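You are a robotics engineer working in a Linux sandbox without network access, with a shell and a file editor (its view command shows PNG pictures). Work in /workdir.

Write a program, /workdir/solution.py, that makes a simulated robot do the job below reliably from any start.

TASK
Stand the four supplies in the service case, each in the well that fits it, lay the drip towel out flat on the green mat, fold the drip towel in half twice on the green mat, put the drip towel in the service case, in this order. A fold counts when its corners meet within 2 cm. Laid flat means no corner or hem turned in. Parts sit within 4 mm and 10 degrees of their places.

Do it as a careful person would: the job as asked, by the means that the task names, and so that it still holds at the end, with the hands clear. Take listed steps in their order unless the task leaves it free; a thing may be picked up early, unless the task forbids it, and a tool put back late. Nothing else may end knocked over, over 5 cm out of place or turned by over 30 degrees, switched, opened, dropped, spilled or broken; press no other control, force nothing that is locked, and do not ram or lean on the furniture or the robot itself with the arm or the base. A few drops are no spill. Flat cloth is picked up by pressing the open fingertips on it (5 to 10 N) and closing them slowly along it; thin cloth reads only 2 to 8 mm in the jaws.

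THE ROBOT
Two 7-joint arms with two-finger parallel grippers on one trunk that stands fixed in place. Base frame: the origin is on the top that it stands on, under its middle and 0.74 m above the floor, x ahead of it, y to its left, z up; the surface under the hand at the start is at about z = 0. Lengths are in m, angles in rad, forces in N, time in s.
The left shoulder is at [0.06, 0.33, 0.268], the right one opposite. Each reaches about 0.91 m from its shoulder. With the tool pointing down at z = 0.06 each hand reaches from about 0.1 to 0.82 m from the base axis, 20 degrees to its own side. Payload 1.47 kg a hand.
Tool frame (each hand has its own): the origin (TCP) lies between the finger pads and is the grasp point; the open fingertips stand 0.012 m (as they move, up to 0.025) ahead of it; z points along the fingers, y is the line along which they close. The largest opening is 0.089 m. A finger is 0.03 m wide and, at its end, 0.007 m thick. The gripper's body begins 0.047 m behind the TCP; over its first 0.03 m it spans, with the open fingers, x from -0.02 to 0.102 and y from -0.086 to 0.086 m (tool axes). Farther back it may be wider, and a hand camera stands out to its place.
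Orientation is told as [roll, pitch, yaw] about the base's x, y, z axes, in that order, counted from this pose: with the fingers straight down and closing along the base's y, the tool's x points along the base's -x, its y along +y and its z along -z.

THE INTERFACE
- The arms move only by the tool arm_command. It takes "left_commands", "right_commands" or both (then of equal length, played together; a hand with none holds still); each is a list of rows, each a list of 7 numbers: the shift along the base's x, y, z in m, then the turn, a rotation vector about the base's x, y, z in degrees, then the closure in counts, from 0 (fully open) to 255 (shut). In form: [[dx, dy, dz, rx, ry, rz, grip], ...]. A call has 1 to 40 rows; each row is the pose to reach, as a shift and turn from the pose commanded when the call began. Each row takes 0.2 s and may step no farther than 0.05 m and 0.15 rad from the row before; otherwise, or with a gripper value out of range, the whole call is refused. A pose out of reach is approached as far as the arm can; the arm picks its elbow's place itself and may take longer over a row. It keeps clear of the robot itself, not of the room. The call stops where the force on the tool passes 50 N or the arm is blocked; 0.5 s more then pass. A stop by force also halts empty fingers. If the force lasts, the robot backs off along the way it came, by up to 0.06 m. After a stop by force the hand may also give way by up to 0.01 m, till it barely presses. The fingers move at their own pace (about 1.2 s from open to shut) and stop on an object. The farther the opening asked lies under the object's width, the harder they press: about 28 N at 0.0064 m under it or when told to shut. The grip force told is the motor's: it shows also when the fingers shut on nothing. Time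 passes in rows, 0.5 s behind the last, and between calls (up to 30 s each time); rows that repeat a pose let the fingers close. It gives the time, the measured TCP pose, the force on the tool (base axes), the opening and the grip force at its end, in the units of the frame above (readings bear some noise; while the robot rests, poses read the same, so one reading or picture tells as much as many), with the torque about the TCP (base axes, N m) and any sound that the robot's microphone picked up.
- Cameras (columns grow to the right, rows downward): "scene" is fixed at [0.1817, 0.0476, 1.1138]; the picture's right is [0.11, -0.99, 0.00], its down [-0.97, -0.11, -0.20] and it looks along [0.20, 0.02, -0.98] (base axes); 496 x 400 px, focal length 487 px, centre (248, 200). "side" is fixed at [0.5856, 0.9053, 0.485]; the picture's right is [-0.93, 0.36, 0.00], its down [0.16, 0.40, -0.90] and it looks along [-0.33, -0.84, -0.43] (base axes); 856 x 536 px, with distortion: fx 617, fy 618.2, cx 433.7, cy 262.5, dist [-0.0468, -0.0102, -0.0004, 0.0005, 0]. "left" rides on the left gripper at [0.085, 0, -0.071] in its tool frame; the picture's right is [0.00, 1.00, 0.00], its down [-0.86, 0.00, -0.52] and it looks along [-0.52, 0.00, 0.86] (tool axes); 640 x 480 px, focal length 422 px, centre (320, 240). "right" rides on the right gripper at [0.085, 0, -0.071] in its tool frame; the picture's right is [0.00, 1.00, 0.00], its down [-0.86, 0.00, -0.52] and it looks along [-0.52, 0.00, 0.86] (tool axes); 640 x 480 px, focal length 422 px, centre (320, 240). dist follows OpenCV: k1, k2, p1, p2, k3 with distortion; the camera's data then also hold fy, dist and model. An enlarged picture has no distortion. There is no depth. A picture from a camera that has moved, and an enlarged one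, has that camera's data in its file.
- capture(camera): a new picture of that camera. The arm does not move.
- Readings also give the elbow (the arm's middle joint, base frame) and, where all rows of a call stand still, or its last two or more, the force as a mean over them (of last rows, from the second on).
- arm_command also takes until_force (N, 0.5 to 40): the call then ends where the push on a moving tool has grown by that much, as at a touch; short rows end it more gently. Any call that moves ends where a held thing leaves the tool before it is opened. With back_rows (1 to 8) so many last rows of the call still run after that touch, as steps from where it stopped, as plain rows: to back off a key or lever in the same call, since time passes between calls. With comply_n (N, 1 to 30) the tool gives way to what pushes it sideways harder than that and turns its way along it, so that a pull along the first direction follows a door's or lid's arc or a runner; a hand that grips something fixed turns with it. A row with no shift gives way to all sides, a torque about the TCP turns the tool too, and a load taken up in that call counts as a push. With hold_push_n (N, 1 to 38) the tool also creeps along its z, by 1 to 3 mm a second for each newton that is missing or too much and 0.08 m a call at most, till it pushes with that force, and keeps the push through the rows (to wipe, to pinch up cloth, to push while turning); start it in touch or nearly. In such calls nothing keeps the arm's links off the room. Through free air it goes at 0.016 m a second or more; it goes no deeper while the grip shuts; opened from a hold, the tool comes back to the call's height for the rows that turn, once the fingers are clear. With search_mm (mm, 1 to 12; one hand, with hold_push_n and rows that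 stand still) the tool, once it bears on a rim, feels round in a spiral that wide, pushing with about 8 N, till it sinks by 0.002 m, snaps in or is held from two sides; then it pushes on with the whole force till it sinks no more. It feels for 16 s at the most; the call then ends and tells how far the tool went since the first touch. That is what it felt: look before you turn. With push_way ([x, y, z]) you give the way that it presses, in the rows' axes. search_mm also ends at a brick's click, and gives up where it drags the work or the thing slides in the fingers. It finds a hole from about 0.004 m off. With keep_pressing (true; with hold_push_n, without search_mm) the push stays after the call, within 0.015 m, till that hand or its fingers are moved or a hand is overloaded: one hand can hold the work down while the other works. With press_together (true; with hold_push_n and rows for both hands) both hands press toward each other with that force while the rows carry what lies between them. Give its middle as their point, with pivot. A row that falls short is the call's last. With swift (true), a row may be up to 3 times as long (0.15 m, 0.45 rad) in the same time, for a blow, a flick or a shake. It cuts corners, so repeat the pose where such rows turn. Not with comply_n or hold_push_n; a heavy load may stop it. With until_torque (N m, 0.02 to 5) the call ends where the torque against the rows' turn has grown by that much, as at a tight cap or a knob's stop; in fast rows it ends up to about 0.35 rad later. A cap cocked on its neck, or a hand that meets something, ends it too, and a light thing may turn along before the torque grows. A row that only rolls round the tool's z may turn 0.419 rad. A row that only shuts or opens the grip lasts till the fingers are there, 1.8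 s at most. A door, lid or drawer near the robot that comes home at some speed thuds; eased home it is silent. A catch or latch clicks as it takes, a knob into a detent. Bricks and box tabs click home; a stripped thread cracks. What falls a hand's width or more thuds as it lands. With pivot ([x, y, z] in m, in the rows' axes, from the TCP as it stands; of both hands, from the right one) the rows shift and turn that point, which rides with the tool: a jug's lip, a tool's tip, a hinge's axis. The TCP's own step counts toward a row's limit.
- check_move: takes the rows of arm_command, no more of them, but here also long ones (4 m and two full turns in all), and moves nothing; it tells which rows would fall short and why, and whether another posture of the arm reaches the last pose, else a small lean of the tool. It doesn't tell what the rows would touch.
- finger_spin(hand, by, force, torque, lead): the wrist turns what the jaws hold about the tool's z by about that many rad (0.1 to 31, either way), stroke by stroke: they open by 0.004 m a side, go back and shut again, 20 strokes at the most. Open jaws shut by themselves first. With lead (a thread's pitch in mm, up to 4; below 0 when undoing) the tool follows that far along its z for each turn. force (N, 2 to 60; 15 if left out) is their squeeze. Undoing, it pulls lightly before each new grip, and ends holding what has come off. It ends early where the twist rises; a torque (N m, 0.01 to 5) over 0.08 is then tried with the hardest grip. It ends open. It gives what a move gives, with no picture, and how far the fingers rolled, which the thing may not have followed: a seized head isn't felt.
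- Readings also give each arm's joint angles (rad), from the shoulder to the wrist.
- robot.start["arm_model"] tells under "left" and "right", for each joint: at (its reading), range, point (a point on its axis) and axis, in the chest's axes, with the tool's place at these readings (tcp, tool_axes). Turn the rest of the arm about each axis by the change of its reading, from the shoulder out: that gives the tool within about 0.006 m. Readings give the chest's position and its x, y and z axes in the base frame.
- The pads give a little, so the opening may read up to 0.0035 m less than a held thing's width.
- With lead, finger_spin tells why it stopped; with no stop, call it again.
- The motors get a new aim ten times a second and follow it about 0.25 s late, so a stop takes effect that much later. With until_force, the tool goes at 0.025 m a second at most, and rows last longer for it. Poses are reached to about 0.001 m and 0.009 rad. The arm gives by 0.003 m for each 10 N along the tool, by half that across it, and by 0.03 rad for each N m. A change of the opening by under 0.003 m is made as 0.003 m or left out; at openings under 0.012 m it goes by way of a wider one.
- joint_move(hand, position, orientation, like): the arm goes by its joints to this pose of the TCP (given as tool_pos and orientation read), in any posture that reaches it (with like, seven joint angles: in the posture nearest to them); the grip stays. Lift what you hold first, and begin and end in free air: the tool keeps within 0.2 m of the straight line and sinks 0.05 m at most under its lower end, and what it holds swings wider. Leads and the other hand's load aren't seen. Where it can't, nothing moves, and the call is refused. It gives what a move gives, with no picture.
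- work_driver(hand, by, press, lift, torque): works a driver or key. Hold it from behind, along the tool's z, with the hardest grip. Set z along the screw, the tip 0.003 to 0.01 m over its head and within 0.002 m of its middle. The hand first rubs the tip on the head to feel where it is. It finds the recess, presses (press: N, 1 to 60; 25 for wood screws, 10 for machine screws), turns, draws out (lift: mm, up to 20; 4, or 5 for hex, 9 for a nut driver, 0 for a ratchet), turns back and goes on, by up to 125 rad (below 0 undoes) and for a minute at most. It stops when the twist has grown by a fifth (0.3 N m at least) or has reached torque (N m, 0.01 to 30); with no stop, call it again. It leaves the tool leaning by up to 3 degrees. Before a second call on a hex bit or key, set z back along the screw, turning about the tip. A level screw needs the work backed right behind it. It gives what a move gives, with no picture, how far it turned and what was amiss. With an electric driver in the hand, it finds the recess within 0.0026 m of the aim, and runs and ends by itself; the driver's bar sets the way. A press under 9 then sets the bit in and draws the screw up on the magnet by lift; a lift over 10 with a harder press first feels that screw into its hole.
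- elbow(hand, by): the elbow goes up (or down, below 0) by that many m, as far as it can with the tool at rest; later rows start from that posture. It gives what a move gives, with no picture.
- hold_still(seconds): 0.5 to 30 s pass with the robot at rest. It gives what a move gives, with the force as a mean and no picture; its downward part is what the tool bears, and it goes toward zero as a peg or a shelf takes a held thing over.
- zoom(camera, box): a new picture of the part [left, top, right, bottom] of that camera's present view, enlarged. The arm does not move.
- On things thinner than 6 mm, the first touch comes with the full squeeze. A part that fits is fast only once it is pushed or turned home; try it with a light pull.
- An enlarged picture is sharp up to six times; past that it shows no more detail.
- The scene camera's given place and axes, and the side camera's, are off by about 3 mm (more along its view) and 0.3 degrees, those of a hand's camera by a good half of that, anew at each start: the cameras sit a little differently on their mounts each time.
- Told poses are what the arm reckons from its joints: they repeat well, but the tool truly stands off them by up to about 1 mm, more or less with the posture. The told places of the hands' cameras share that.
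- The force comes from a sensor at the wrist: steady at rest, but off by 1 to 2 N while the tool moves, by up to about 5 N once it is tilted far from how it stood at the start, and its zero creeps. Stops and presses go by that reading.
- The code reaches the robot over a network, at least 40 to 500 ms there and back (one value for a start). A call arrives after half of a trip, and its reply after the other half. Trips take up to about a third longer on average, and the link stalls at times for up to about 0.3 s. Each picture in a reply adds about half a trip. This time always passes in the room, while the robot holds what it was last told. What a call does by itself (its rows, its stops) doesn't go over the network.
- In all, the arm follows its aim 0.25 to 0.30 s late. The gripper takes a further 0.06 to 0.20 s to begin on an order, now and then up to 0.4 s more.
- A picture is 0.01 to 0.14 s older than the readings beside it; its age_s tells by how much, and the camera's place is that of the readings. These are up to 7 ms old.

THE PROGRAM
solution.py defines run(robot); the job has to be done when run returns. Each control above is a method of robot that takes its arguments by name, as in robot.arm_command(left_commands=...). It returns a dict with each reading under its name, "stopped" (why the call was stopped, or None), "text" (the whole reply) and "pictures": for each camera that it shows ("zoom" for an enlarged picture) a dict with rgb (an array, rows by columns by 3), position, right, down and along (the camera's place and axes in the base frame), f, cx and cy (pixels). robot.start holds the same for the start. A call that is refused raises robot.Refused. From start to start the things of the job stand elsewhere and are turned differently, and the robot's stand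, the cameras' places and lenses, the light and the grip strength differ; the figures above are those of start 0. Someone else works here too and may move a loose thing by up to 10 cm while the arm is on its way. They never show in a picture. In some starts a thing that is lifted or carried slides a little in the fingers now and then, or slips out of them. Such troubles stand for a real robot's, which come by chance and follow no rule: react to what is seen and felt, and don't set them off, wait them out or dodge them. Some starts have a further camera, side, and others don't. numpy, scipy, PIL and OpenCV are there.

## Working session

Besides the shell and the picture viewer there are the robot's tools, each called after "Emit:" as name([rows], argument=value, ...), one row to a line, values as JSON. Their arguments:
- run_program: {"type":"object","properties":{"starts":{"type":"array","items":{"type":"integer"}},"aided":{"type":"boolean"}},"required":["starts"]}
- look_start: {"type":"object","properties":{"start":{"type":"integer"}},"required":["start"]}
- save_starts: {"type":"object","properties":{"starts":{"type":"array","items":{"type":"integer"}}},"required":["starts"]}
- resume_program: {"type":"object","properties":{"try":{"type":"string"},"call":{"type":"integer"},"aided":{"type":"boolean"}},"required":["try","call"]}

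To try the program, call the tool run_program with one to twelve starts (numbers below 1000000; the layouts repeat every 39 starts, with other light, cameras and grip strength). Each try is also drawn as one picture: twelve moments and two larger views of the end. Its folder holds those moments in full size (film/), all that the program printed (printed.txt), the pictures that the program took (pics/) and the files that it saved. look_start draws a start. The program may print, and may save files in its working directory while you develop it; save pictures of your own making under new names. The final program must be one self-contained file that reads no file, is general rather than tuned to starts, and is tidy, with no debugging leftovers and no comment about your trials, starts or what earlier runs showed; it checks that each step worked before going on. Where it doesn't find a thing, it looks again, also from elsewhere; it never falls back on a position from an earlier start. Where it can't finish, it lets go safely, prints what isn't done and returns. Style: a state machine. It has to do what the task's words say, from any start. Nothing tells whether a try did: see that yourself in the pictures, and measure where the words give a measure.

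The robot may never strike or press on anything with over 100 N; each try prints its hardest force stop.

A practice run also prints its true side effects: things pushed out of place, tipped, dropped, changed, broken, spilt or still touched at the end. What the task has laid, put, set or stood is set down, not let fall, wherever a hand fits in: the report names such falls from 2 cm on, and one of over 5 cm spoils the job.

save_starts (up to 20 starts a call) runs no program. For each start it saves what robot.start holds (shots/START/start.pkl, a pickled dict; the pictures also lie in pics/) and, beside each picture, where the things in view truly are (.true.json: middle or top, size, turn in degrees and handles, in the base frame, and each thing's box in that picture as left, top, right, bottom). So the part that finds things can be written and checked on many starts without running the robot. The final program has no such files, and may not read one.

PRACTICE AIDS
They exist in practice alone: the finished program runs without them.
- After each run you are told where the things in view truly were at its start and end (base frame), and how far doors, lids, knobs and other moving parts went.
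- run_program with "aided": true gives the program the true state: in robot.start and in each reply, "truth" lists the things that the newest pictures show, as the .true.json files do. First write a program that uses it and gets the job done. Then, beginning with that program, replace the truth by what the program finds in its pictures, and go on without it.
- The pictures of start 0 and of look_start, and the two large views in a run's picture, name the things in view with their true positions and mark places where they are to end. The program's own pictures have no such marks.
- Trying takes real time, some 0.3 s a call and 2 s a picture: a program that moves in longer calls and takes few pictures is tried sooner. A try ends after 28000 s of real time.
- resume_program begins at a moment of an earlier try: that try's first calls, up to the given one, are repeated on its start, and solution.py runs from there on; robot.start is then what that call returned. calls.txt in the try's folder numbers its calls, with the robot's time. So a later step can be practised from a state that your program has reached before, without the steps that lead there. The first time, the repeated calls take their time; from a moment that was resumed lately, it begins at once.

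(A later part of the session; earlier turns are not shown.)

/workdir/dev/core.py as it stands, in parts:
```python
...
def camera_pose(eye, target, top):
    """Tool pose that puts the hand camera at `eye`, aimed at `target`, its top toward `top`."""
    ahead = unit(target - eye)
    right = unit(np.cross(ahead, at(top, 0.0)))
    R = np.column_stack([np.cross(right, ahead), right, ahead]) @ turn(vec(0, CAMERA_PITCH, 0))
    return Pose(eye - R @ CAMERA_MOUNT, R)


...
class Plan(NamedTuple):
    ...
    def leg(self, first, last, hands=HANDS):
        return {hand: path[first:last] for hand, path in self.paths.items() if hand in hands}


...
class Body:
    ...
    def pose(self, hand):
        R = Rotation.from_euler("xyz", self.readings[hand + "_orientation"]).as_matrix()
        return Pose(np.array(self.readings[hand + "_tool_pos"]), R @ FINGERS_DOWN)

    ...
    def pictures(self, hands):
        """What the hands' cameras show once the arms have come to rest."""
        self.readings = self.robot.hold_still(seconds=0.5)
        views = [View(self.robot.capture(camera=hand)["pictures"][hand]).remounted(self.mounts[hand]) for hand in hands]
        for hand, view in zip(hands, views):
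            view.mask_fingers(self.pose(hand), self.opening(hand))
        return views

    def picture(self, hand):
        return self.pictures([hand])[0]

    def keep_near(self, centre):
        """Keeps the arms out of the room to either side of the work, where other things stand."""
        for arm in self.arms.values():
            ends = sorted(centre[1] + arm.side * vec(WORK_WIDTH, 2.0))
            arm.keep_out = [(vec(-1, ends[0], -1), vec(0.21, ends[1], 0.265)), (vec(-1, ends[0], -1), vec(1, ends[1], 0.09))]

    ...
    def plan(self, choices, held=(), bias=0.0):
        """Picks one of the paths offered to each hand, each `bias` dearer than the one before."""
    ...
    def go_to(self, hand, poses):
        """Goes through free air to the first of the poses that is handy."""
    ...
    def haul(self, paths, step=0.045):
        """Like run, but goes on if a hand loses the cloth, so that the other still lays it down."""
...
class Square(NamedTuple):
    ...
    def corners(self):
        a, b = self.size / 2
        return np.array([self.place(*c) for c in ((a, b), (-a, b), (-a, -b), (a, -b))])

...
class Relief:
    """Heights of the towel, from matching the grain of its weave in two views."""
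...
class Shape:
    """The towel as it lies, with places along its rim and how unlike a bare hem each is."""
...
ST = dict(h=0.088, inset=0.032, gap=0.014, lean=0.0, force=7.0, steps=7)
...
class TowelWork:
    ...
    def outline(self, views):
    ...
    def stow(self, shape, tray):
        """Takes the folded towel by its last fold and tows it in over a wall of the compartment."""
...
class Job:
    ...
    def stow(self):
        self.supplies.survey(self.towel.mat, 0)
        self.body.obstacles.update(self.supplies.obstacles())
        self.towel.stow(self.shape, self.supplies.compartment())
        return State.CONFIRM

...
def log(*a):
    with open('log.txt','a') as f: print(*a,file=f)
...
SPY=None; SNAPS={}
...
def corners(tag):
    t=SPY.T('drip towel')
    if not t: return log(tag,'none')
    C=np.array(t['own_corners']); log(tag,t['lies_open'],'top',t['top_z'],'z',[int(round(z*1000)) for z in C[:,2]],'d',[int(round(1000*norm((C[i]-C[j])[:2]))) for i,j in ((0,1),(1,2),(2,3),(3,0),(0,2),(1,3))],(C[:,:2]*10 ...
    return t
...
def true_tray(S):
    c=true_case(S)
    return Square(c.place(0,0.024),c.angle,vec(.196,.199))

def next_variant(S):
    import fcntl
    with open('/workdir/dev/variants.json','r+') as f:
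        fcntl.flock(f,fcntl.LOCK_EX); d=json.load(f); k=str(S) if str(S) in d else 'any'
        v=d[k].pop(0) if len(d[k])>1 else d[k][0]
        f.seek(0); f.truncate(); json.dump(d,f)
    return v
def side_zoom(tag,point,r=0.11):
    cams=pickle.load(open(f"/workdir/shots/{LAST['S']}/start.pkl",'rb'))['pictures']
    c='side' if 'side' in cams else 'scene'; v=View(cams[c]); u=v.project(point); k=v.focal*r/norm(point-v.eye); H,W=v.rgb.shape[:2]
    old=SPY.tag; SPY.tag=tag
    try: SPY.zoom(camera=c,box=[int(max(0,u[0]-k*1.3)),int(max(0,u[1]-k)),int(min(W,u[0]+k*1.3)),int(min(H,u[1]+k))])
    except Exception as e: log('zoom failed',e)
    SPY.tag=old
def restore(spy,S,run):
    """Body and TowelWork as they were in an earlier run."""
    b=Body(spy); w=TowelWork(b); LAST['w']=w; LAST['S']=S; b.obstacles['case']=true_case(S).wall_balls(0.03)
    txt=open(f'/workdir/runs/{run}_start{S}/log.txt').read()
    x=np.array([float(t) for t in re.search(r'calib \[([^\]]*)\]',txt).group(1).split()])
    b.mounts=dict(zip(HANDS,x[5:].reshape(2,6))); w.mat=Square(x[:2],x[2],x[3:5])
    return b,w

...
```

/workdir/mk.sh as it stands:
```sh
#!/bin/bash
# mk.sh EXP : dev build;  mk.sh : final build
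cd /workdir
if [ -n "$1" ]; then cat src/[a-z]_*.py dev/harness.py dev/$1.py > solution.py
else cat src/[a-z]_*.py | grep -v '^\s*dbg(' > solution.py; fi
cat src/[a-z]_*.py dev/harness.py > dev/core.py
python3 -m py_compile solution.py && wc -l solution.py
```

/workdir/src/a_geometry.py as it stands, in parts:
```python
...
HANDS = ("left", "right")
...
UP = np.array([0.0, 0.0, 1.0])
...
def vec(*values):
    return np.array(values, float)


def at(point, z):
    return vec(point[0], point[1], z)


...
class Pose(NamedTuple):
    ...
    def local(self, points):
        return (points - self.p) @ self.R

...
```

```bash
cd /workdir; cat src/f_supplies.py
```

```text
# ---------------------------------------------------------------- the case and the supplies

FLOOR = 0.004                     # height of the floors of the supply tray, the case and its wells
RIM = 0.02                        # height of the wells' rims
CASE_SIZE = vec(0.204, 0.256)
CASE_MIDDLE = vec(0.0, 0.1006)    # the case's own axes begin at the row of wells, and x runs along it
COMPARTMENT_MIDDLE = vec(0.0, 0.1246)
COMPARTMENT_SIZE = vec(0.196, 0.199)
ROUND = 12                        # turns at which a round thing may be taken
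GREEN, PURPLE, RED = ((-1, 1, 0), (0, 1, -1)), ((1, -1, 0), (0, -1, 1)), ((1, -2, 1), (1, 0, -1))


def block(size, low, high, centre=(0.0, 0.0)):
    return Solid(ring(size, low, centre), ring(size, high, centre))


def flask(width, shoulder, neck, top):
    return Model([Solid(ring(width, 0), ring(width, shoulder), ring(0.0163, neck)), block(0.0161, neck, top)])


class Supply(NamedTuple):
    name: str
    model: Model
    width: float                  # between the fingers
    symmetry: int                 # the number of turns about its axis in which it looks the same
    tint: tuple                   # weights of red, green and blue; its colour makes both sums high
    spot: tuple                   # size and height of the coloured part
    least_score: float            # its edges match at least this well where it truly is
    grip: float                   # height of the fingertips over its foot
    well_size: object
    well_x: float

    def turns(self):
        return np.arange(self.symmetry) * 2 * np.pi / self.symmetry

    def slides(self, shift, spin):
        return slides(shift, spin * (self.symmetry != ROUND))

    def well(self, case):
        return case.times(upright(vec(self.well_x, 0, FLOOR), 0.0))

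    def grasp(self, pitch):
        """The tool's pose in the supply's axes; with a pitch above zero the hand camera rises over it."""
        return tool(vec(0, 0, self.grip + 0.025 * np.cos(pitch) + 0.015 * abs(np.sin(pitch))), 0.0, (pitch, 0.0))


SUPPLIES = (
    Supply("power bridge", Model([block((0.052, 0.012), 0, 0.029)]),
           0.012, 2, GREEN, (0.0017, 0.04), 0.42, 0.018, (0.0541, 0.0143), 0.0638),
    Supply("test strip tub", Model([block((0.0235, 0.0235), 0, 0.047), block((0.0245, 0.0245), 0.047, 0.055)]),
           0.025, 4, PURPLE, (0.005, 0.029), 0.32, 0.029, (0.0262, 0.0262), 0.011),
    Supply("dye dropper", flask(0.021, 0.043, 0.049, 0.063),
           0.021, ROUND, RED, (0.006, 0.032), 0.41, 0.029, 0.0229, -0.0297),
    Supply("inhibitor bottle", flask(0.028, 0.048, 0.0555, 0.07),
           0.028, ROUND, GREEN, (0.008, 0.044), 0.4, 0.029, 0.0298, -0.0726))
WALLS = Model([block((0.004, CASE_SIZE[1]), 0, 0.03, CASE_MIDDLE + (x, 0)) for x in (-0.1, 0.1)]
              + [block((CASE_SIZE[0], 0.004), 0, 0.03, CASE_MIDDLE + (0, y)) for y in (-0.126, 0.126)])
CASE = Model(WALLS.solids + [block((0.196, 0.0485), 0, RIM, (0, 0.0008))])
STRIP = Model(CASE.solids[-1:], [ring(supply.well_size, RIM, (supply.well_x, 0)) for supply in SUPPLIES])


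def footprint(pose, middle, size):
    return Square(pose.place(at(middle, 0))[:2], heading(pose.R[:, 0]), size)


def case_guesses(view):
    """Poses at which the picture shows a dark box with a lighter strip full of dark holes."""
    cell, points = 2 * MAP_CELL, map_points(RIM)[::2, ::2]
    light = view.sample(blur(np.log(np.float32(view.rgb).mean(2) + 40), 1), points)
    light = np.where(view.sees(points), light, np.median(light[view.sees(points)]))
    offsets, found = np.moveaxis(np.mgrid[-60:61, -60:61], 0, -1) * cell, []
    for angle in np.radians(np.arange(0, 360, 4)):
        local = Square(vec(0, 0), angle, CASE_SIZE).local(offsets) + CASE_MIDDLE
        outside = Square(CASE_MIDDLE, 0.0, CASE_SIZE).beyond(local)
        holes = np.any([Square(vec(supply.well_x, 0), 0.0, supply.well_size * vec(0.7, 0.7)).beyond(local) < 0
                        for supply in SUPPLIES], 0)
        strip = (outside < -0.004) & (local[..., 1] < 0.023) & ~holes
        parts = ((outside > 0.004) & (outside < 0.018), 1), ((outside < 0) & (local[..., 1] > 0.03), -1), (strip, 1), (holes, -1)
        scores = cv2.filter2D(light, -1, np.float32(sum(sign * part / part.sum() for part, sign in parts)))
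        centre = points[np.unravel_index(scores.argmax(), scores.shape)][:2]
        found.append((scores.max(), angle, Square(centre, angle, CASE_SIZE).place(*-CASE_MIDDLE)))
    return [upright(at(origin, 0), angle) for _, angle, origin in sorted(found, key=lambda f: -f[0])[:4]]


def fit_case(view, pose, shift, spin, others=()):
    return Thing(STRIP, pose).fitted([view], slides(shift, spin), [Thing(WALLS, pose), *others])


def colour_spots(view, supply, others):
    """Points at which the picture shows spots of the supply's colour, the clearest first."""
    size, height = supply.spot
    sigma = size * view.focal / view.eye[2]
    tint = blur((np.log(np.float32(view.rgb) + 30) @ np.float32(supply.tint).T).min(2), sigma).clip(-0.05)
    spots = (tint - cv2.morphologyEx(tint, cv2.MORPH_OPEN, np.ones((int(6 * sigma),) * 2))) * view.clear
    rows, columns = np.nonzero((spots == ndimage.maximum_filter(spots, 21)) & (spots > 0.07))
    order = np.argsort(-spots[rows, columns])
    points = [at(point, height) for point in view.on_plane(np.column_stack([columns, rows])[order], height)]
    return [point for point in points if not any(other.hides(view.eye, point[None], 0.003)[0] for other in others)]


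def find_supply(view, supply, last, others):
    """The supply where it was last seen, or else at a spot of its colour; it has no score if it is at neither."""
    if last:
        found = last.fitted([view], supply.slides(0.004, 0.05), others)
        if found.score > supply.least_score:
            return found
    yaws = [0.0] if supply.symmetry == ROUND else np.arange(0, 2 * np.pi / supply.symmetry, 0.3)
    for spot in colour_spots(view, supply, [other for other in others if other.model is not CASE])[:4]:
        found = best_of(Thing(supply.model, upright(at(spot, FLOOR), yaw)).fitted([view], supply.slides(0.013, 0.2), others)
                        for yaw in yaws).fitted([view], supply.slides(0.008, 0.05), others)
        if found.score > supply.least_score:
            return found
    return best_of([])


def hand_points(opening):
    """Points on the fingers, the gripper's body and its camera, in the tool's axes."""
    fingers = [(x, side * (opening / 2 + y), z) for x in (-0.015, 0, 0.015) for side in (-1, 1)
               for z, thickness in ((0.024, 0.007), (0.01, 0.009), (-0.005, 0.012), (-0.02, 0.02), (-0.035, 0.03))
               for y in (0, thickness)]
    body = [(x, y, -0.047) for x in (-0.02, 0.02) for y in np.linspace(-0.06, 0.06, 7)]
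    return np.array(fingers + body + [(x, y, -0.047) for x in np.linspace(0.06, 0.105, 4) for y in (-0.02, 0, 0.02)])


# ---------------------------------------------------------------- standing the supplies

PITCHES = (0.0, 0.25, -0.2, 0.5, 0.75, -0.45)
APPROACH_ROOM = 0.016             # the jaws open this much wider than a supply to come down round it
RELEASE_ROOM = 0.008
CARRY_LOW, CARRY_HIGH = 0.038, 0.083      # a supply is lifted this far to clear the case, or the other supplies
CLOSE_LOOK = 0.075
ABOVE = 0.13
LOOKOUTS = ((0.03, 0.37, 0.46), (0.13, 0.33, 0.36), (-0.04, 0.33, 0.38), (0.08, 0.22, 0.38), (0.08, 0.5, 0.38))
CASE_SCORE = 0.45


class Transfer(NamedTuple):
    """A supply's way to its well: the tool's pose in its axes, at both ends, and how high it is carried."""
    grasp: Pose
    pick: Pose
    place: Pose
    lift: float

    def to_supply(self):
        return [self.place.raised(ABOVE), self.pick.raised(ABOVE), self.pick.raised(CLOSE_LOOK)]

    def to_well(self):
        return [self.pick.raised(self.lift), self.place.raised(self.lift), self.place.raised(RIM - FLOOR + 0.008)]

    def way_out(self):
        return [self.place.raised(CLOSE_LOOK), self.place.raised(ABOVE).toward(self.pick.raised(ABOVE), 0.5)]

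    def waypoints(self):
        return ([self.place.raised(ABOVE), self.place.raised(CLOSE_LOOK)] + self.to_supply() + [self.pick]
                + self.to_well() + [self.place] + self.way_out())


class SupplyWork:
    """Finds the case and the supplies, and stands them in their wells with the left hand."""

    def __init__(self, body):
        self.body = body
        self.case = None
        self.things = {}
        self.seated = set()
        self.just_seated = None

    def others(self, supply):
        return [Thing(CASE, self.case)] + [thing for name, thing in self.things.items() if name != supply.name]

    def waiting(self):
        return [supply for supply in SUPPLIES if supply.name not in self.seated]

    def lookouts(self, mat, first):
        """Pictures of the table to the left of the mat, from one place after another."""
        for ahead, left, height in np.roll(LOOKOUTS, -first, 0):
            aim = mat.place(ahead, left)
            eye = at(aim + vec(max(0.0, 0.4 - aim[0]), -0.04), height)
            self.body.go_to("left", [camera_pose(eye, at(aim, 0), vec(x, y)) for y in (-1, 1) for x in (0, -0.5, 0.5)])
            if self.body.opening("left") < 0.085:
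                self.body.grip(["left"], 0)
            yield self.body.picture("left")

    def locate_case(self, view):
        """Finds the case in the picture, if it is there; the seated supplies go where it goes."""
        things = self.things.values()
        found = fit_case(view, self.case, 0.004, 0.03, things) if self.case else best_of([])
        if found.score < CASE_SCORE + 0.1:
            found = best_of([found] + [fit_case(view, guess, 0.008, 0.06, things) for guess in case_guesses(view)])
        dbg('case', found)
        if found.score < CASE_SCORE:
            return False
        if self.just_seated and norm(self.just_seated.well(found.pose).p - self.just_seated.well(self.case).p) < 0.008:
            self.seated.add(self.just_seated.name)
        self.case, self.just_seated = found.pose, None
        self.things.update({supply.name: Thing(supply.model, supply.well(self.case))
                            for supply in SUPPLIES if supply.name in self.seated})
        return True

    def survey(self, mat, first):
        """Looks till it has seen the case and the supplies that still wait, or has looked everywhere."""
        things = None
        for view in self.lookouts(mat, first):
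            if things is None and self.locate_case(view):
                things = {name: self.things[name] for name in self.seated}
            for supply in self.waiting()[::-1]:
                if things is not None and supply.name not in things:
                    found = find_supply(view, supply, self.things.get(supply.name), [Thing(CASE, self.case), *things.values()])
                    dbg('found', supply.name, found)
                    if found.score:
                        things[supply.name] = found
            if things and len(things) == len(SUPPLIES):
                break
        if things is None:
            raise Setback("the service case is not in view")
        self.things = things

    def obstacles(self):
        """Balls that stand for the case and for the supplies."""
        return {"case": footprint(self.case, CASE_MIDDLE, CASE_SIZE).wall_balls(0.03),
                **{name: thing.balls(0.003) for name, thing in self.things.items()}}

    def compartment(self):
        return footprint(self.case, COMPARTMENT_MIDDLE, COMPARTMENT_SIZE)

    def clearance(self, supply, poses, points):
        cloud = np.vstack([pose.place(points) for pose in poses])
        return min(other.distance(cloud) for other in self.others(supply))

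    def transfer(self, supply, grasp, pick, place):
        """The transfer on which the supply is carried as low as it can be."""
        load = np.vstack([hand_points(supply.width), grasp.local(supply.model.solids[0].spots)])
        low = subdivide({"left": [pick.raised(CARRY_LOW), place.raised(CARRY_LOW)]}, 0.008, 0.1)["left"]
        return Transfer(grasp, pick, place, CARRY_LOW if self.clearance(supply, low, load) > 0.007 else CARRY_HIGH)

    def tool_poses(self, supply, pose, grasp, room):
        """The tool poses that hold the supply at this pose with the hand clear of other things, the easiest first."""
        arm, found = self.body.arms["left"], []
        for turned in supply.turns():
            held = pose.spun(turned).times(grasp)
            if self.clearance(supply, [held, held.raised(0.02)], hand_points(supply.width + room)) > 0.001:
                q = arm.postures(held, self.body.joints("left"))
                if len(q):
                    found.append((np.percentile(arm.strain(q, arm.balls(q)), 15), held))
        return sorted((option for option in found if option[0] < UNFIT), key=lambda option: option[0])

    def transfers(self, supply):
        """Plans by which to move the supply to its well, each with its transfer."""
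        standing, options = self.things[supply.name].pose, []
        for pitch in PITCHES:
            places = self.tool_poses(supply, supply.well(self.case), supply.grasp(pitch), RELEASE_ROOM)
            options += [(strain + 1.5 * pitch ** 2 - 0.1 * pitch, pitch, place) for strain, place in places[:2]]
            if options and min(option[0] for option in options) < 0.1:
                break
        for _, pitch, place in sorted(options, key=lambda option: option[0]):
            grasp = supply.grasp(pitch)
            picks = sorted(self.tool_poses(supply, standing, grasp, APPROACH_ROOM + 0.004),
                           key=lambda option: option[0] + norm(rotvec_between(option[1].R, place.R)))
            for _, pick in picks[:3]:
                transfer = self.transfer(supply, grasp, pick, place)
                dbg('transfer option', pitch)
                yield self.body.plan({"left": [transfer.waypoints()]}), transfer
        yield NO_PLAN, None

    def sight_well(self, supply, place):
        """Looks at the well from close by; returns the tool pose that seats the supply."""
        self.body.run({"left": [place.raised(CLOSE_LOOK)]}, 0.02)
        case = fit_case(self.body.picture("left"), self.case, 0.006, 0.03, self.things.values())
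        dbg('well look', supply.name, case)
        if case.score < 0.4:
            raise Setback("the service case is no longer there")
        place, self.case = case.pose.times(self.case.inverse()).times(place), case.pose
        return place

    def sight_supply(self, supply, transfer):
        """Looks at the supply from close by; returns the tool pose that takes it."""
        self.body.run({"left": transfer.to_supply()}, 0.03)
        view, others = self.body.picture("left"), self.others(supply)
        expected = Thing(supply.model, transfer.pick.times(transfer.grasp.inverse()))
        seen = best_of(expected.fitted([view], supply.slides(shift, 0.1), others) for shift in (0.005, 0.012))
        dbg('close look', supply.name, seen)
        if seen.score < supply.least_score:
            self.things[supply.name] = find_supply(view, supply, None, others)
            if not self.things[supply.name].score:
                del self.things[supply.name]
            raise Setback(f"the {supply.name} is no longer there")
        self.things[supply.name] = seen
        return seen.pose.times(transfer.grasp)

    def holds(self, supply):
        return self.body.grips["left"] == SHUT and -0.005 < self.body.opening("left") - supply.width < 0.003

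    def take(self, supply, pick):
        if self.body.move({"left": [pick.raised(0.055), pick]}, 0.01, until_force=5.0):
            raise Setback(f"the hand met something on its way to the {supply.name}")
        self.body.grip(["left"], SHUT)
        if not self.holds(supply):
            raise Setback(f"the {supply.name} is not squarely in the fingers")

    def seat(self, supply, place):
        """Lowers the held supply into its well, feeling for it if it meets the rim; tells if it is down."""
        body = self.body
        body.move({"left": [place.raised(-0.006)]}, 0.0022, until_force=4.0)
        dbg('lowered', round(body.pose("left").p[2] - place.p[2], 4))
        if body.pose("left").p[2] > place.p[2] + 0.004 and self.holds(supply):
            body.grip(["left"], SHUT, SHUT, hold_push_n=9.0, search_mm=4.0, push_way=[0, 0, -1])
            dbg('searched', body.pose("left").p - place.p)
        return body.pose("left").p[2] < place.p[2] + 0.008 and self.holds(supply)

    def release(self, supply, grasp):
        body = self.body
        self.things[supply.name] = Thing(supply.model, body.pose("left").times(grasp.inverse()).at_height(FLOOR))
        body.grip(["left"], closure(supply.width + RELEASE_ROOM))
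        body.run({"left": [body.pose("left").raised(0.045)]}, 0.015)

    def set_aside(self, supply, transfer):
        """Stands the held supply on the floor of the compartment, or else where it stood, to take it afresh."""
        body, spot = self.body, transfer.place.shifted(self.case.R @ at(COMPARTMENT_MIDDLE - (supply.well_x, 0), 0))
        if (self.clearance(supply, [spot], hand_points(supply.width + APPROACH_ROOM)) < 0.003
                or body.plan({"left": [[body.pose("left"), spot.raised(CARRY_HIGH), spot]]}, held=["left"]) is NO_PLAN):
            spot = transfer.pick
        height = spot.p[2] + CARRY_HIGH
        body.move({"left": [body.pose("left").at_height(height), spot.at_height(height), spot.raised(0.02)]}, 0.025)
        body.move({"left": [spot.raised(-0.012)]}, 0.003, until_force=4.0)
        self.release(supply, transfer.grasp)

    def stand(self, supply):
        """Moves one supply to its well."""
        body = self.body
        plan, transfer = handiest(self.transfers(supply), 1.5)
        body.enter(plan)
        body.grips["left"] = closure(supply.width + APPROACH_ROOM)
        transfer = transfer._replace(place=self.sight_well(supply, transfer.place))
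        transfer = transfer._replace(pick=self.sight_supply(supply, transfer))
        self.take(supply, transfer.pick)
        arrived = not body.move({"left": transfer.to_well()}, 0.02)
        if not (arrived and self.seat(supply, transfer.place)):
            if self.holds(supply):
                self.set_aside(supply, transfer)
            raise Setback(f"the {supply.name} did not go into its well")
        self.release(supply, transfer.grasp)
        self.just_seated = supply
        body.move({"left": transfer.way_out()})
```

```bash
cd /workdir; tail -45 runs/029_start19/log.txt | cut -c1-260; sed -n 178,190p runs/029_start19/calls.txt | cut -c1-200; python3 dev/sum2.py 029 | cut -c1-300
```

```text
area 0.260 [0.166 0.16 ] off -0.056
uv [[80, 67], [72, 73], [69, 80], [81, 70]]
fills [ 0.007 -0.156] [0.011 0.005 0.006 0.008] 0.008124999141333591
fills [0.006 0.   ] [0.011 0.005 0.006 0.008] 0.008124999141333591
STATE STOW
enter 0.86 [('left', 1)]
  #185 [439.1/1096] joint  dq=0.07 | l [0.385 0.387 0.359] [-0.04  0.47  2.02] F=[ 0.2 -0.2  1. ] w=0.0888 g=0.0 q=[ 0.5 -0.1 -0.9  1.8 -2.8 -1.4  1.5]  
  #186 [440.2/1098] hold_ {'seconds': 0.5} | l [0.385 0.387 0.359] [-0.04  0.46  2.02] F=[0.1 0.1 1.2] w=0.0888 g=0.1 q=[ 0.5 -0.1 -0.9  1.8 -2.8 -1.4  1.5] | r [ 0.393 -0.199  0.39 ] [-0.09  0.83 -1.64] F=[ 1.7 -0.6 -3.1] w=0.0883 g=0.1 q=[-1.2  1.   2.   1.7
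  #187 x036_stow_l
case <[0.409 0.338 0.   ] y1.54 s0.69>
SUPPLIES bridge 1.8/4/0 tub 1.2/4/0 dropper 0.5/4/0 bottle 1.0/4/0 case [0.306, 0.338] 88.0
middle 0.1569 0.87
enter 0.69 [('right', 1)]
  #188 [442.1/1101] joint  dq=0.02 | r [ 0.419 -0.521  0.36 ] [-0.02  0.43 -2.4 ] F=[ 1.7 -0.3 -1.4] w=0.0883 g=0.1 q=[-1.7  0.6  1.6  1.4  2.8 -1.4  2.2]  
act stow [[0.386, 0.022]]
enter 0.63 [('left', 1)]
  #189 [447.8/1108] joint  dq=0.03 | l [0.363 0.018 0.13 ] [ 0.   -0.   -1.43] F=[0.2 0.3 0.1] w=0.0888 g=0.0 q=[ 1.4  0.6 -0.9  1.7 -2.6 -1.1 -1.1]  
  #190 [449.2/1110] arm_c4  | l [0.363 0.018 0.031] [ 0.    0.   -1.43] F=[-0.3  0.1  0.4] w=0.046 g=0.0 q=[ 1.3  0.8 -0.7  1.8 -2.5 -0.9 -1.2]  
  #191 [452.7/1126] arm_c14 {'hold_push_n': 7.0} | l [0.386 0.021 0.028] [ 0.   -0.   -1.42] F=[-1.4  0.1  7.9] w=0.0115 g=24.0 q=[ 1.2  0.8 -0.7  1.7 -2.5 -0.9 -1.2]  
  #192 [453.8/1132] arm_c2  | l [0.385 0.022 0.071] [-0.    0.   -1.43] F=[ 0.  -0.2  0.1] w=0.0113 g=23.2 q=[ 1.3  0.7 -0.8  1.7 -2.5 -1.  -1.2]  
pinched ['left']
  #193 x037_za_sz
  st a 0.23 top 0.062 z [10, 6, 1, 1] d [15, 9, 16, 3, 17, 16] [[505, 106], [490, 109], [493, 118], [506, 109]]
  #194 [458.5/1158] arm_c19  | l [0.294 0.48  0.21 ] [-0.16  0.22 -0.05] F=[ 0.1  0.8 -0.2] w=0.0113 g=22.8 q=[ 0.6  0.4 -1.4  2.  -2.8 -1.3 -1. ]  
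hung [0.0113]
  #195 x038_zb_sz
  st b 0.14 top 0.202 z [5, 60, 39, 5] d [200, 52, 172, 12, 171, 203] [[366, 365], [231, 513], [224, 461], [359, 355]]
  #196 [461.6/1178] arm_c11  | l [0.289 0.282 0.04 ] [ 0.06  0.38 -0.03] F=[ 0.   1.5 -0.4] w=0.0113 g=22.8 q=[ 1.   0.7 -1.   2.3 -2.5 -1.  -0.5]  
  #197 x039_zc_sz
  st c 0.25 top 0.056 z [5, 9, 5, 5] d [167, 26, 195, 12, 193, 168] [[365, 332], [215, 405], [191, 416], [361, 321]]
letgo [0.0113]
  #198 [463.1/1186] arm_c1  | l [0.289 0.283 0.04 ] [ 0.06  0.38 -0.03] F=[ 0.3  1.4 -0.4] w=0.0299 g=0.0 q=[ 1.   0.7 -1.   2.3 -2.5 -1.  -0.5]  
  #199 [464.8/1189] arm_c5  | l [0.302 0.28  0.13 ] [ 0.07  0.37 -0.02] F=[ 0.4  1.3 -0.8] w=0.0299 g=0.0 q=[ 1.2  0.6 -1.3  2.2 -2.7 -1.2 -0.4]  
STATE CONFIRM
enter 0.91 [('left', 1)]
  #200 [468.0/1193] joint  dq=0.05 | l [0.384 0.387 0.359] [-0.04  0.46  2.02] F=[0.1 0.1 1.2] w=0.0299 g=0.0 q=[ 0.4 -0.1 -0.9  1.8 -2.8 -1.4  1.5]  
  #201 [469.7/1194] arm_c1  | l [0.384 0.386 0.358] [-0.04  0.46  2.01] F=[0.2 0.1 1.3] w=0.0888 g=0.2 q=[ 0.4 -0.1 -0.9  1.8 -2.8 -1.4  1.5]  
  #202 [470.8/1196] hold_ {'seconds': 0.5} | l [0.384 0.386 0.358] [-0.04  0.46  2.01] F=[0.1 0.2 1.3] w=0.0888 g=0.1 q=[ 0.4 -0.1 -0.9  1.8 -2.8 -1.4  1.5] | r [ 0.42 -0.52  0.36] [-0.02  0.42 -2.4 ] F=[ 1.6 -0.5 -1.3] w=0.0883 g=0.0 q=[-1.6  0.6  1.6  1.4  2
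  #203 x040_confirm_l
case <[0.409 0.338 0.   ] y1.54 s0.68>
SUPPLIES bridge 1.8/4/0 tub 1.2/4/0 dropper 0.5/4/0 bottle 1.0/4/0 case [0.306, 0.338] 88.0
stowed 0.27 top 0.054 z [5, 7, 5, 5] d [173, 27, 200, 12, 200, 173] [[366, 332], [209, 404], [184, 414], [361, 321]]
SUPPLIES bridge 1.8/4/0 tub 1.2/4/0 dropper 0.5/4/0 bottle 1.0/4/0 case [0.306, 0.338] 88.0
in tray [[-4, -84], [63, 75], [72, 101], [-15, -80]] [[-3, -88], [73, -88], [72, 101], [-84, 73]]
END
178 426.7 s arm_command
179 428.9 s joint_move
180 431.9 s joint_move
181 433.7 s arm_command
182 434.9 s hold_still
183 435.0 s capture
184 435.2 s capture
185 439.1 s joint_move
186 440.2 s hold_still
187 440.4 s capture
188 442.1 s joint_move
189 447.8 s joint_move
190 449.2 s arm_command
== 0 ('596', '1370') {F2:{}} Q233 draw S160 [3.71 Tn 67 5.9] spread S150 [1.16 Tf 59 1.2] spread 0.94 [0.33 Tf -7 3.9] spread 0.99 fold S7 fold2 w37 w43 b:Q27 c:Q8 Q8 stow w37 b:Q45 c:Q19 Q19
== 2 ('440', '1138') {F2:{lead:0.9,slack:0.001,rake:0.0}} Q208 draw S136 [2.14 Tn 74 1000.0] [2.2 Tn 75 5.6] spread 0.69 [0.39 Tf -66 4.7] spread 0.99 fold S5 fold2 w41 w43 b:Q86 c:Q54 Q55 stow w36 b:Q47 c:Q33 Q32
== 4 ('552', '1333') {F2:{ni:0.015,fi:0.024,slack:-0.004,fo:0.044}} !STAND: stopped in row 2 (left hand): it sank a srch Q215 draw Q307 draw S131 [2.44 Ff -70 0.6] spread 0.89 [0.49 Tf 22 1.6] spread 0.99 fold S6 fold2 w39 w44 b:Q29 c:Q12 Q12 stow w36 b:Q34 c:Q17 Q16
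== 9 ('609', '1499') {F2:{}} !STAND: stopped in row 2 (left hand): it sank a srch Q216 draw Q312 draw !FLATTEN: stopped in row 2 (right hand): the held <the towel is not in the fingers> Q323 draw Q260 [4.55 Tf -68 1.6] spread 0.63 [1.56 Tf -7 1.0] spread 0.73 [0.85 Tn -89 1000.0] [1.01 Tf 91 4.8] sp
== 11 ('558', '1230') {F2:{lead:0.9,slack:0.001,rake:0.0}} Q245 draw S151 [3.43 Tn 79 1000.0] [3.55 Tn 79 4.4] spread S140 [3.39 Ff 3 0.9] spread 0.75 [0.29 Tf -46 2.2] spread 0.87 [1.01 Tn 98 3.0] spread 0.96 [0.56 Tf 4 1.0] spread 0.88 [0.95 Tf 0 0.9] spread 0.73 [1.05 Tf 2 1.0] spread 0.93
== 12 ('601', '1494') {F2:{ni:0.015,fi:0.024,slack:-0.004,fo:0.044}} !STAND: stopped in row 2 (left hand): it sank a srch !STAND: stopped in row 2 (left hand): it sank a srch Q238 draw Q229 draw S72 [0.88 Tn 74 4.6] spread 0.91 [0.22 Tf 1 4.1] spread 0.83 [0.54 Tn -92 1.5] spread 0.95 [0.22 Tf 1 1.8
== 17 ('699', '1659') {F2:{}} Q223 draw S143 [2.08 Ff -24 1.0] spread S109 [1.31 Tf -13 1.8] spread 0.9 [0.4 Tf 10 1.1] spread 0.91 [0.27 Tf 8 1.1] spread 0.91 [0.37 Tf 6 1.2] spread 0.91 [0.44 Tf 8 1.1] spread 1.0 fold S11 fold2 w36 w44 b:Q25 c:Q13 Q13 stow w40 b:Q28 c:Q18 Q18
== 19 ('470', '1196') {F2:{lead:0.9,slack:0.001,rake:0.0}} Q179 draw Q272 [2.83 Tf -22 1.5] spread 0.91 [0.66 Tf -9 1.2] spread 0.97 fold S5 fold2 w48 w53 b:Q32 c:Q17 Q17 stow w113 b:Q203 c:Q195 Q200
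== 24 ('481', '1124') {F2:{ni:0.015,fi:0.024,slack:-0.004,fo:0.044}} srch Q234 draw S135 [1.92 Tn -75 7.2] spread 0.94 [0.25 Tf 0 4.1] spread 0.83 [0.46 Tn -96 1.5] spread 0.98 fold S4 fold2 w40 w127 b:Q85 !FOLD_AGAIN: stopped in row 13 (right hand): the for c:Q118 Q118
== 29 ('603', '1541') {F2:{}} !STAND: stopped in row 2 (left hand): it sank a srch Q221 draw S125 [1.96 Tf 50 1.3] spread S200 [0.86 Tn 92 2.3] spread 0.98 [0.27 Tf -1 1.4] spread 0.9 [0.37 Tf -6 1.4] spread 0.98 [0.41 Tf -12 1.4] spread 0.98 fold S6 fold2 w40 w51 b:Q20 c:Q16 Q16 stow w109 b:Q141 c:
== 31 ('691', '1813') {F2:{lead:0.9,slack:0.001,rake:0.0}} Q226 draw S149 [3.07 Ff -68 1.1] spread S72 [2.89 Tf -19 2.7] spread S165 [2.45 Tf -58 1000.0] [2.82 Tn 122 1000.0] draw S72 draw S65 [2.7 Tf 71 1000.0] [2.86 Tn -109 1000.0] [3.59 Tf 71 4.2] spread 0.71 [0.79 Tf -7 1.8] spread 0.97 fold S3 
== 35 ('626', '1679') {F2:{ni:0.015,fi:0.024,slack:-0.004,fo:0.044}} Q196 draw S148 draw S132 [2.84 Ff 7 1.1] spread S126 [3.15 Ff -37 3.2] spread Q272 draw Q187 draw S152 [1.73 Tf 55 4.2] spread 0.9 [0.52 Tf -4 1.8] spread 0.98 fold S9 fold2 w36 w51 b:Q22 c:Q13 Q14 stow w36 b:Q28 c:Q36 Q36
```

```bash
cd /workdir; cat > dev/exp21.py <<'EOF'

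def experiment(spy,S):
    V=next_variant(S); log('variant',V); ST.update(V.get('ST',{}))
    b,w=restore(spy,S,'029'); b.keep_near(w.mat.centre); SPY.tag='fold'
    views=b.pictures(HANDS); outline,_=w.outline(views); shape=Shape(outline,Relief(views,w.mat,outline.points)); corners('before')
    SPY.tag='stow'
    def bring(plan):
        mid=lambda:np.mean([b.pose(h).p for h in plan.paths],0)
        side_zoom('za',mid()-0.04*UP,0.1); corners('  st a')
        n=len(plan.paths['left'])
        for k,(i,j) in enumerate(((2,8),(8,n-5),(n-5,n-2))):
            b.haul(plan.leg(i,j),V.get('step',0.03)); side_zoom('z'+'bcd'[k],at(mid(),0.03),0.15); corners('  st '+'bcd'[k])
    w.bring=bring
    tray=true_tray(S)
    w.stow(shape,tray)
    aim=at(tray.centre,0); b.go_to('left',[camera_pose(aim+vec(0.08,-0.02,0.33),aim,vec(x,y)) for y in(-1,1) for x in(0,-.5,.5)])
    SPY.tag='zend'; b.picture('left'); t=corners('end')
    log('in tray',(tray.local(np.array(t['own_corners'])[:,:2])*1000).round().astype(int).tolist(),(tray.local(np.array(t['corners'])[:,:2])*1000).round().astype(int).tolist())
EOF
echo '{"any":[{}]}' > dev/variants.json; ./mk.sh exp21; cat dev/mont.py dev/ov.py
```

```text
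2096 solution.py
import sys, cv2, numpy as np
def mont(ims, cols, out, labels=None, size=None):
    if size is None: size=(max(i.shape[1] for i in ims), max(i.shape[0] for i in ims))
    w,h=size
    rows=(len(ims)+cols-1)//cols
    M=np.zeros((rows*h,cols*w,3),np.uint8)
    for k,i in enumerate(ims):
        s=min(w/i.shape[1],h/i.shape[0])
        if s!=1: i=cv2.resize(i,None,fx=s,fy=s,interpolation=cv2.INTER_AREA if s<1 else cv2.INTER_CUBIC)
        i=i[:h,:w].copy()
        if labels: cv2.putText(i,str(labels[k]),(4,16),0,0.55,(0,0,255),2)
        r,c=divmod(k,cols)
        M[r*h:r*h+i.shape[0],c*w:c*w+i.shape[1]]=i
    cv2.imwrite(out,M)
if __name__=='__main__':
    out=sys.argv[1]; cols=int(sys.argv[2]); w,h=map(int,sys.argv[3].split('x'))
    fs=sys.argv[4:]
    mont([cv2.imread(f) for f in fs],cols,out,[f.split('/')[-1][:-4] if 'shots' not in f else f.split('/')[1] for f in fs],(w,h))
import sys,glob,cv2
sys.path.insert(0,'/workdir/dev')
from mont import mont
import numpy as np
# ov.py RUN 'glob1,glob2' WxH [starts] : one row per start
run,pat,size=sys.argv[1:4]; size=tuple(map(int,size.split('x')))
only=sys.argv[4].split(',') if len(sys.argv)>4 and sys.argv[4] else None
rows=[]
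for d in sorted(glob.glob(f'/workdir/runs/{run}_*/'),key=lambda d:int(d.split('start')[-1].strip('/').split('_')[0])):
    s=d.split('start')[-1].strip('/')
    if only and s not in only: continue
    fs=sorted(sum([glob.glob(d+p+'.png') for p in pat.split(',')],[]))
    if fs: rows.append([(cv2.imread(f),s+' '+f.split('/')[-1][:-4]) for f in fs])
if len(sys.argv)>5:
    c=int(sys.argv[5]); flat=sum(rows,[])
else:
    c=max(map(len,rows)); flat=sum([r+[(np.zeros((9,9,3),np.uint8),'')]*(c-len(r)) for r in rows],[])
mont([a for a,b in flat],c,'/workdir/dev/m0.png',[b for a,b in flat],size); print(len(flat),c)
```

Emit:
resume_program(try="029_start19", call=184, aided=true)

```text
start 19: the program ran to its end; ended at 468 s after 20 calls; force stops 0; side effects: none; picture: runs/030_start19/film.png
truly, at the start (base frame, m): service case middle [0.306, 0.338, 0.015], turned 88.0 degrees; inhibitor bottle middle [0.529, 0.351, 0.04], turned 84.0 degrees; dye dropper middle [0.534, 0.402, 0.036], turned 84.0 degrees; test strip tub middle [0.517, 0.238, 0.032], turned 84.0 degrees; power bridge middle [0.523, 0.295, 0.024], turned 134.0 degrees; drip towel middle [0.461, -0.281, 0.018], its own corners [[0.538, -0.284, 0.001], [0.461, -0.208, 0.001], [0.392, -0.201, 0.001], [0.422, -0.377, 0.002]], 26% lying open; green mat top [0.37, 0.015, 0.0], turned -90.0 degrees; service case top [0.282, 0.339, 0.004], turned 88.0 degrees; brown supply tray middle [0.526, 0.323, 0.005], turned 84.0 degrees; fan nut middle [0.404, 0.52, 0.012], turned -90.0 degrees; fan nut middle [0.446, 0.52, 0.012], turned -90.0 degrees; fan nut middle [0.362, 0.52, 0.012], turned -90.0 degrees; fan nut middle [0.488, 0.52, 0.012], turned -90.0 degrees; fan hub middle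 [0.298, 0.52, 0.014], turned 90.0 degrees
truly, at the end (base frame, m): service case middle [0.306, 0.338, 0.015], turned 88.0 degrees; inhibitor bottle middle [0.405, 0.262, 0.04], turned 112.0 degrees; dye dropper middle [0.406, 0.305, 0.036], turned 82.0 degrees; test strip tub middle [0.408, 0.346, 0.032], turned 88.0 degrees; power bridge middle [0.409, 0.4, 0.024], turned 88.0 degrees; drip towel middle [0.283, 0.333, 0.008], its own corners [[0.342, 0.247, 0.015], [0.352, 0.269, 0.01], [0.352, 0.252, 0.005], [0.345, 0.244, 0.006]], 27% lying open; green mat top [0.37, 0.015, 0.0], turned -90.0 degrees; service case top [0.282, 0.339, 0.004], turned 88.0 degrees; fan nut middle [0.362, 0.52, 0.012], turned -90.0 degrees; fan hub middle [0.298, 0.52, 0.014], turned 90.0 degrees; fan nut middle [0.404, 0.52, 0.012], turned -90.0 degrees; fan nut middle [0.446, 0.52, 0.012], turned -90.0 degrees; brown supply tray middle [0.526, 0.323, 0.005], turned 84.0 degrees; fan nut middle [0.488, 0.52, 0.012], turned -90.0 degrees; radiator fan middle [0.345, 0.635, 0.013], turned 94.0 degrees; finger guard middle [0.51, 0.645, 0.008], turned 95.0 degrees
```

```bash
cd /workdir; cut -c1-220 runs/030_start19/log.txt | grep -v 'zoom\|_sz'; python3 dev/ov.py 030 'x*_z*' 520x400 "" 3
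```

```text
variant {}
  #1 [436.5/1] hold_ {'seconds': 0.5} | l [0.394 0.17  0.389] [0.09 0.83 1.64] F=[0.2 1.6 1.5] w=0.0888 g=0.0 q=[ 1.8 -0.3 -1.7  1.8 -2.6 -1.3  1.6] | r [ 0.393 -0.199  0.389] [-0.09  0.83 -1.64] F=[ 1.6 -0.8 -3.2] w=0.0
  #2 x001_fold_l
  #3 x002_fold_r
before 0.26 top 0.024 z [8, 6, 1, 1] d [10, 7, 15, 3, 17, 9] [[505, 106], [496, 111], [492, 117], [505, 109]]
middle 0.1566 -0.26
enter 0.45 [('right', 1)]
  #4 [441.0/9] joint  dq=0.02 | r [ 0.42  -0.519  0.36 ] [ 0.3   0.31 -1.55] F=[ 1.5 -0.4 -1.3] w=0.0883 g=0.0 q=[-1.7  0.7  1.6  1.4  2.8 -1.4  1.5]  
act stow [[0.386, 0.021]]
enter 1.86 [('left', 1)]
  #5 [446.3/16] joint  dq=0.02 | l [0.362 0.018 0.13 ] [ 0.  -0.   1.7] F=[ 0.  -0.2  0.2] w=0.0888 g=0.1 q=[ 1.5  0.8 -1.2  1.7 -2.4 -1.2  1.9]  
  #6 [447.7/18] arm_c4  | l [0.363 0.018 0.03 ] [0.   0.   1.71] F=[ 0.2  0.3 -0.1] w=0.046 g=0.1 q=[ 1.5  0.9 -1.   1.8 -2.2 -1.   1.8]  
  #7 [451.7/33] arm_c14 {'hold_push_n': 7.0} | l [0.387 0.021 0.028] [-0.01  0.01  1.71] F=[-1.7  0.   6.7] w=0.0115 g=23.9 q=[ 1.4  0.9 -1.   1.8 -2.2 -1.   1.7]  
  #8 [452.8/41] arm_c2  | l [0.386 0.022 0.072] [ 0.   -0.    1.71] F=[ 0.   0.3 -0.2] w=0.0113 g=22.8 q=[ 1.4  0.9 -1.1  1.7 -2.3 -1.1  1.8]  
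pinched ['left']
  st a 0.22 top 0.062 z [10, 6, 1, 1] d [14, 8, 15, 3, 17, 13] [[504, 104], [491, 108], [492, 116], [504, 107]]
  #10 [455.7/60] arm_c10  | l [0.288 0.087 0.065] [ 0.06 -0.01  0.95] F=[0.1 0.1 0.2] w=0.0113 g=22.4 q=[ 1.6  0.5 -1.   2.2 -2.5 -0.8  1.2]  
  st b 0.24 top 0.055 z [10, 6, 1, 1] d [17, 8, 16, 3, 16, 18] [[435, 67], [426, 81], [434, 83], [438, 68]]
  #12 [458.6/80] arm_c10  | l [0.282 0.266 0.088] [0.07 0.17 0.1 ] F=[0.1 0.8 0. ] w=0.0108 g=22.0 q=[ 1.2  0.2 -1.   2.4 -2.9 -0.8  0.1]  
  st c 0.22 top 0.08 z [11, 6, 1, 1] d [19, 12, 15, 4, 16, 20] [[334, 133], [341, 151], [348, 141], [337, 131]]
  #14 [460.8/95] arm_c6  | l [0.288 0.4   0.04 ] [-0.06  0.17 -0.02] F=[0.2 0.8 0.2] w=0.0103 g=21.4 q=[ 0.4  0.4 -0.9  2.4 -2.7 -0.7 -0.8]  
  st d 0.26 top 0.035 z [15, 10, 5, 6] d [24, 17, 10, 4, 11, 25] [[342, 247], [352, 269], [352, 252], [345, 245]]
letgo [0.0103]
  #16 [462.3/104] arm_c1  | l [0.288 0.4   0.04 ] [-0.06  0.18 -0.02] F=[0.  0.6 0. ] w=0.0297 g=0.0 q=[ 0.4  0.4 -0.9  2.4 -2.7 -0.7 -0.8]  
  #17 [463.9/108] arm_c5  | l [0.294 0.402 0.13 ] [-0.05  0.17 -0.02] F=[ 0.3  0.6 -0.1] w=0.0297 g=0.0 q=[ 0.7  0.1 -1.   2.3 -3.  -0.9 -0.4]  
enter 0.53 [('left', 1)]
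  #18 [466.7/112] joint  dq=0.03 | l [0.338 0.361 0.231] [0.27 0.47 1.69] F=[0.1 1.5 0.4] w=0.0297 g=0.1 q=[-0.3  0.2 -0.2  2.  -2.8 -1.4  1. ]  
  #19 [467.9/114] hold_ {'seconds': 0.5} | l [0.338 0.362 0.231] [0.27 0.47 1.7 ] F=[0.1 1.5 0.5] w=0.0297 g=0.0 q=[-0.3  0.2 -0.2  2.  -2.8 -1.4  1. ] | r [ 0.421 -0.519  0.36 ] [ 0.3   0.31 -1.55] F=[ 1.6 -0.5 -1.3] w=
  #20 x007_zend_l
end 0.27 top 0.03 z [15, 10, 5, 6] d [24, 17, 11, 4, 11, 26] [[342, 247], [352, 269], [352, 252], [345, 244]]
in tray [[-90, -63], [-67, -72], [-84, -73], [-93, -66]] [[74, -77], [80, 72], [-77, 85], [-93, -66]]
END
5 3
```

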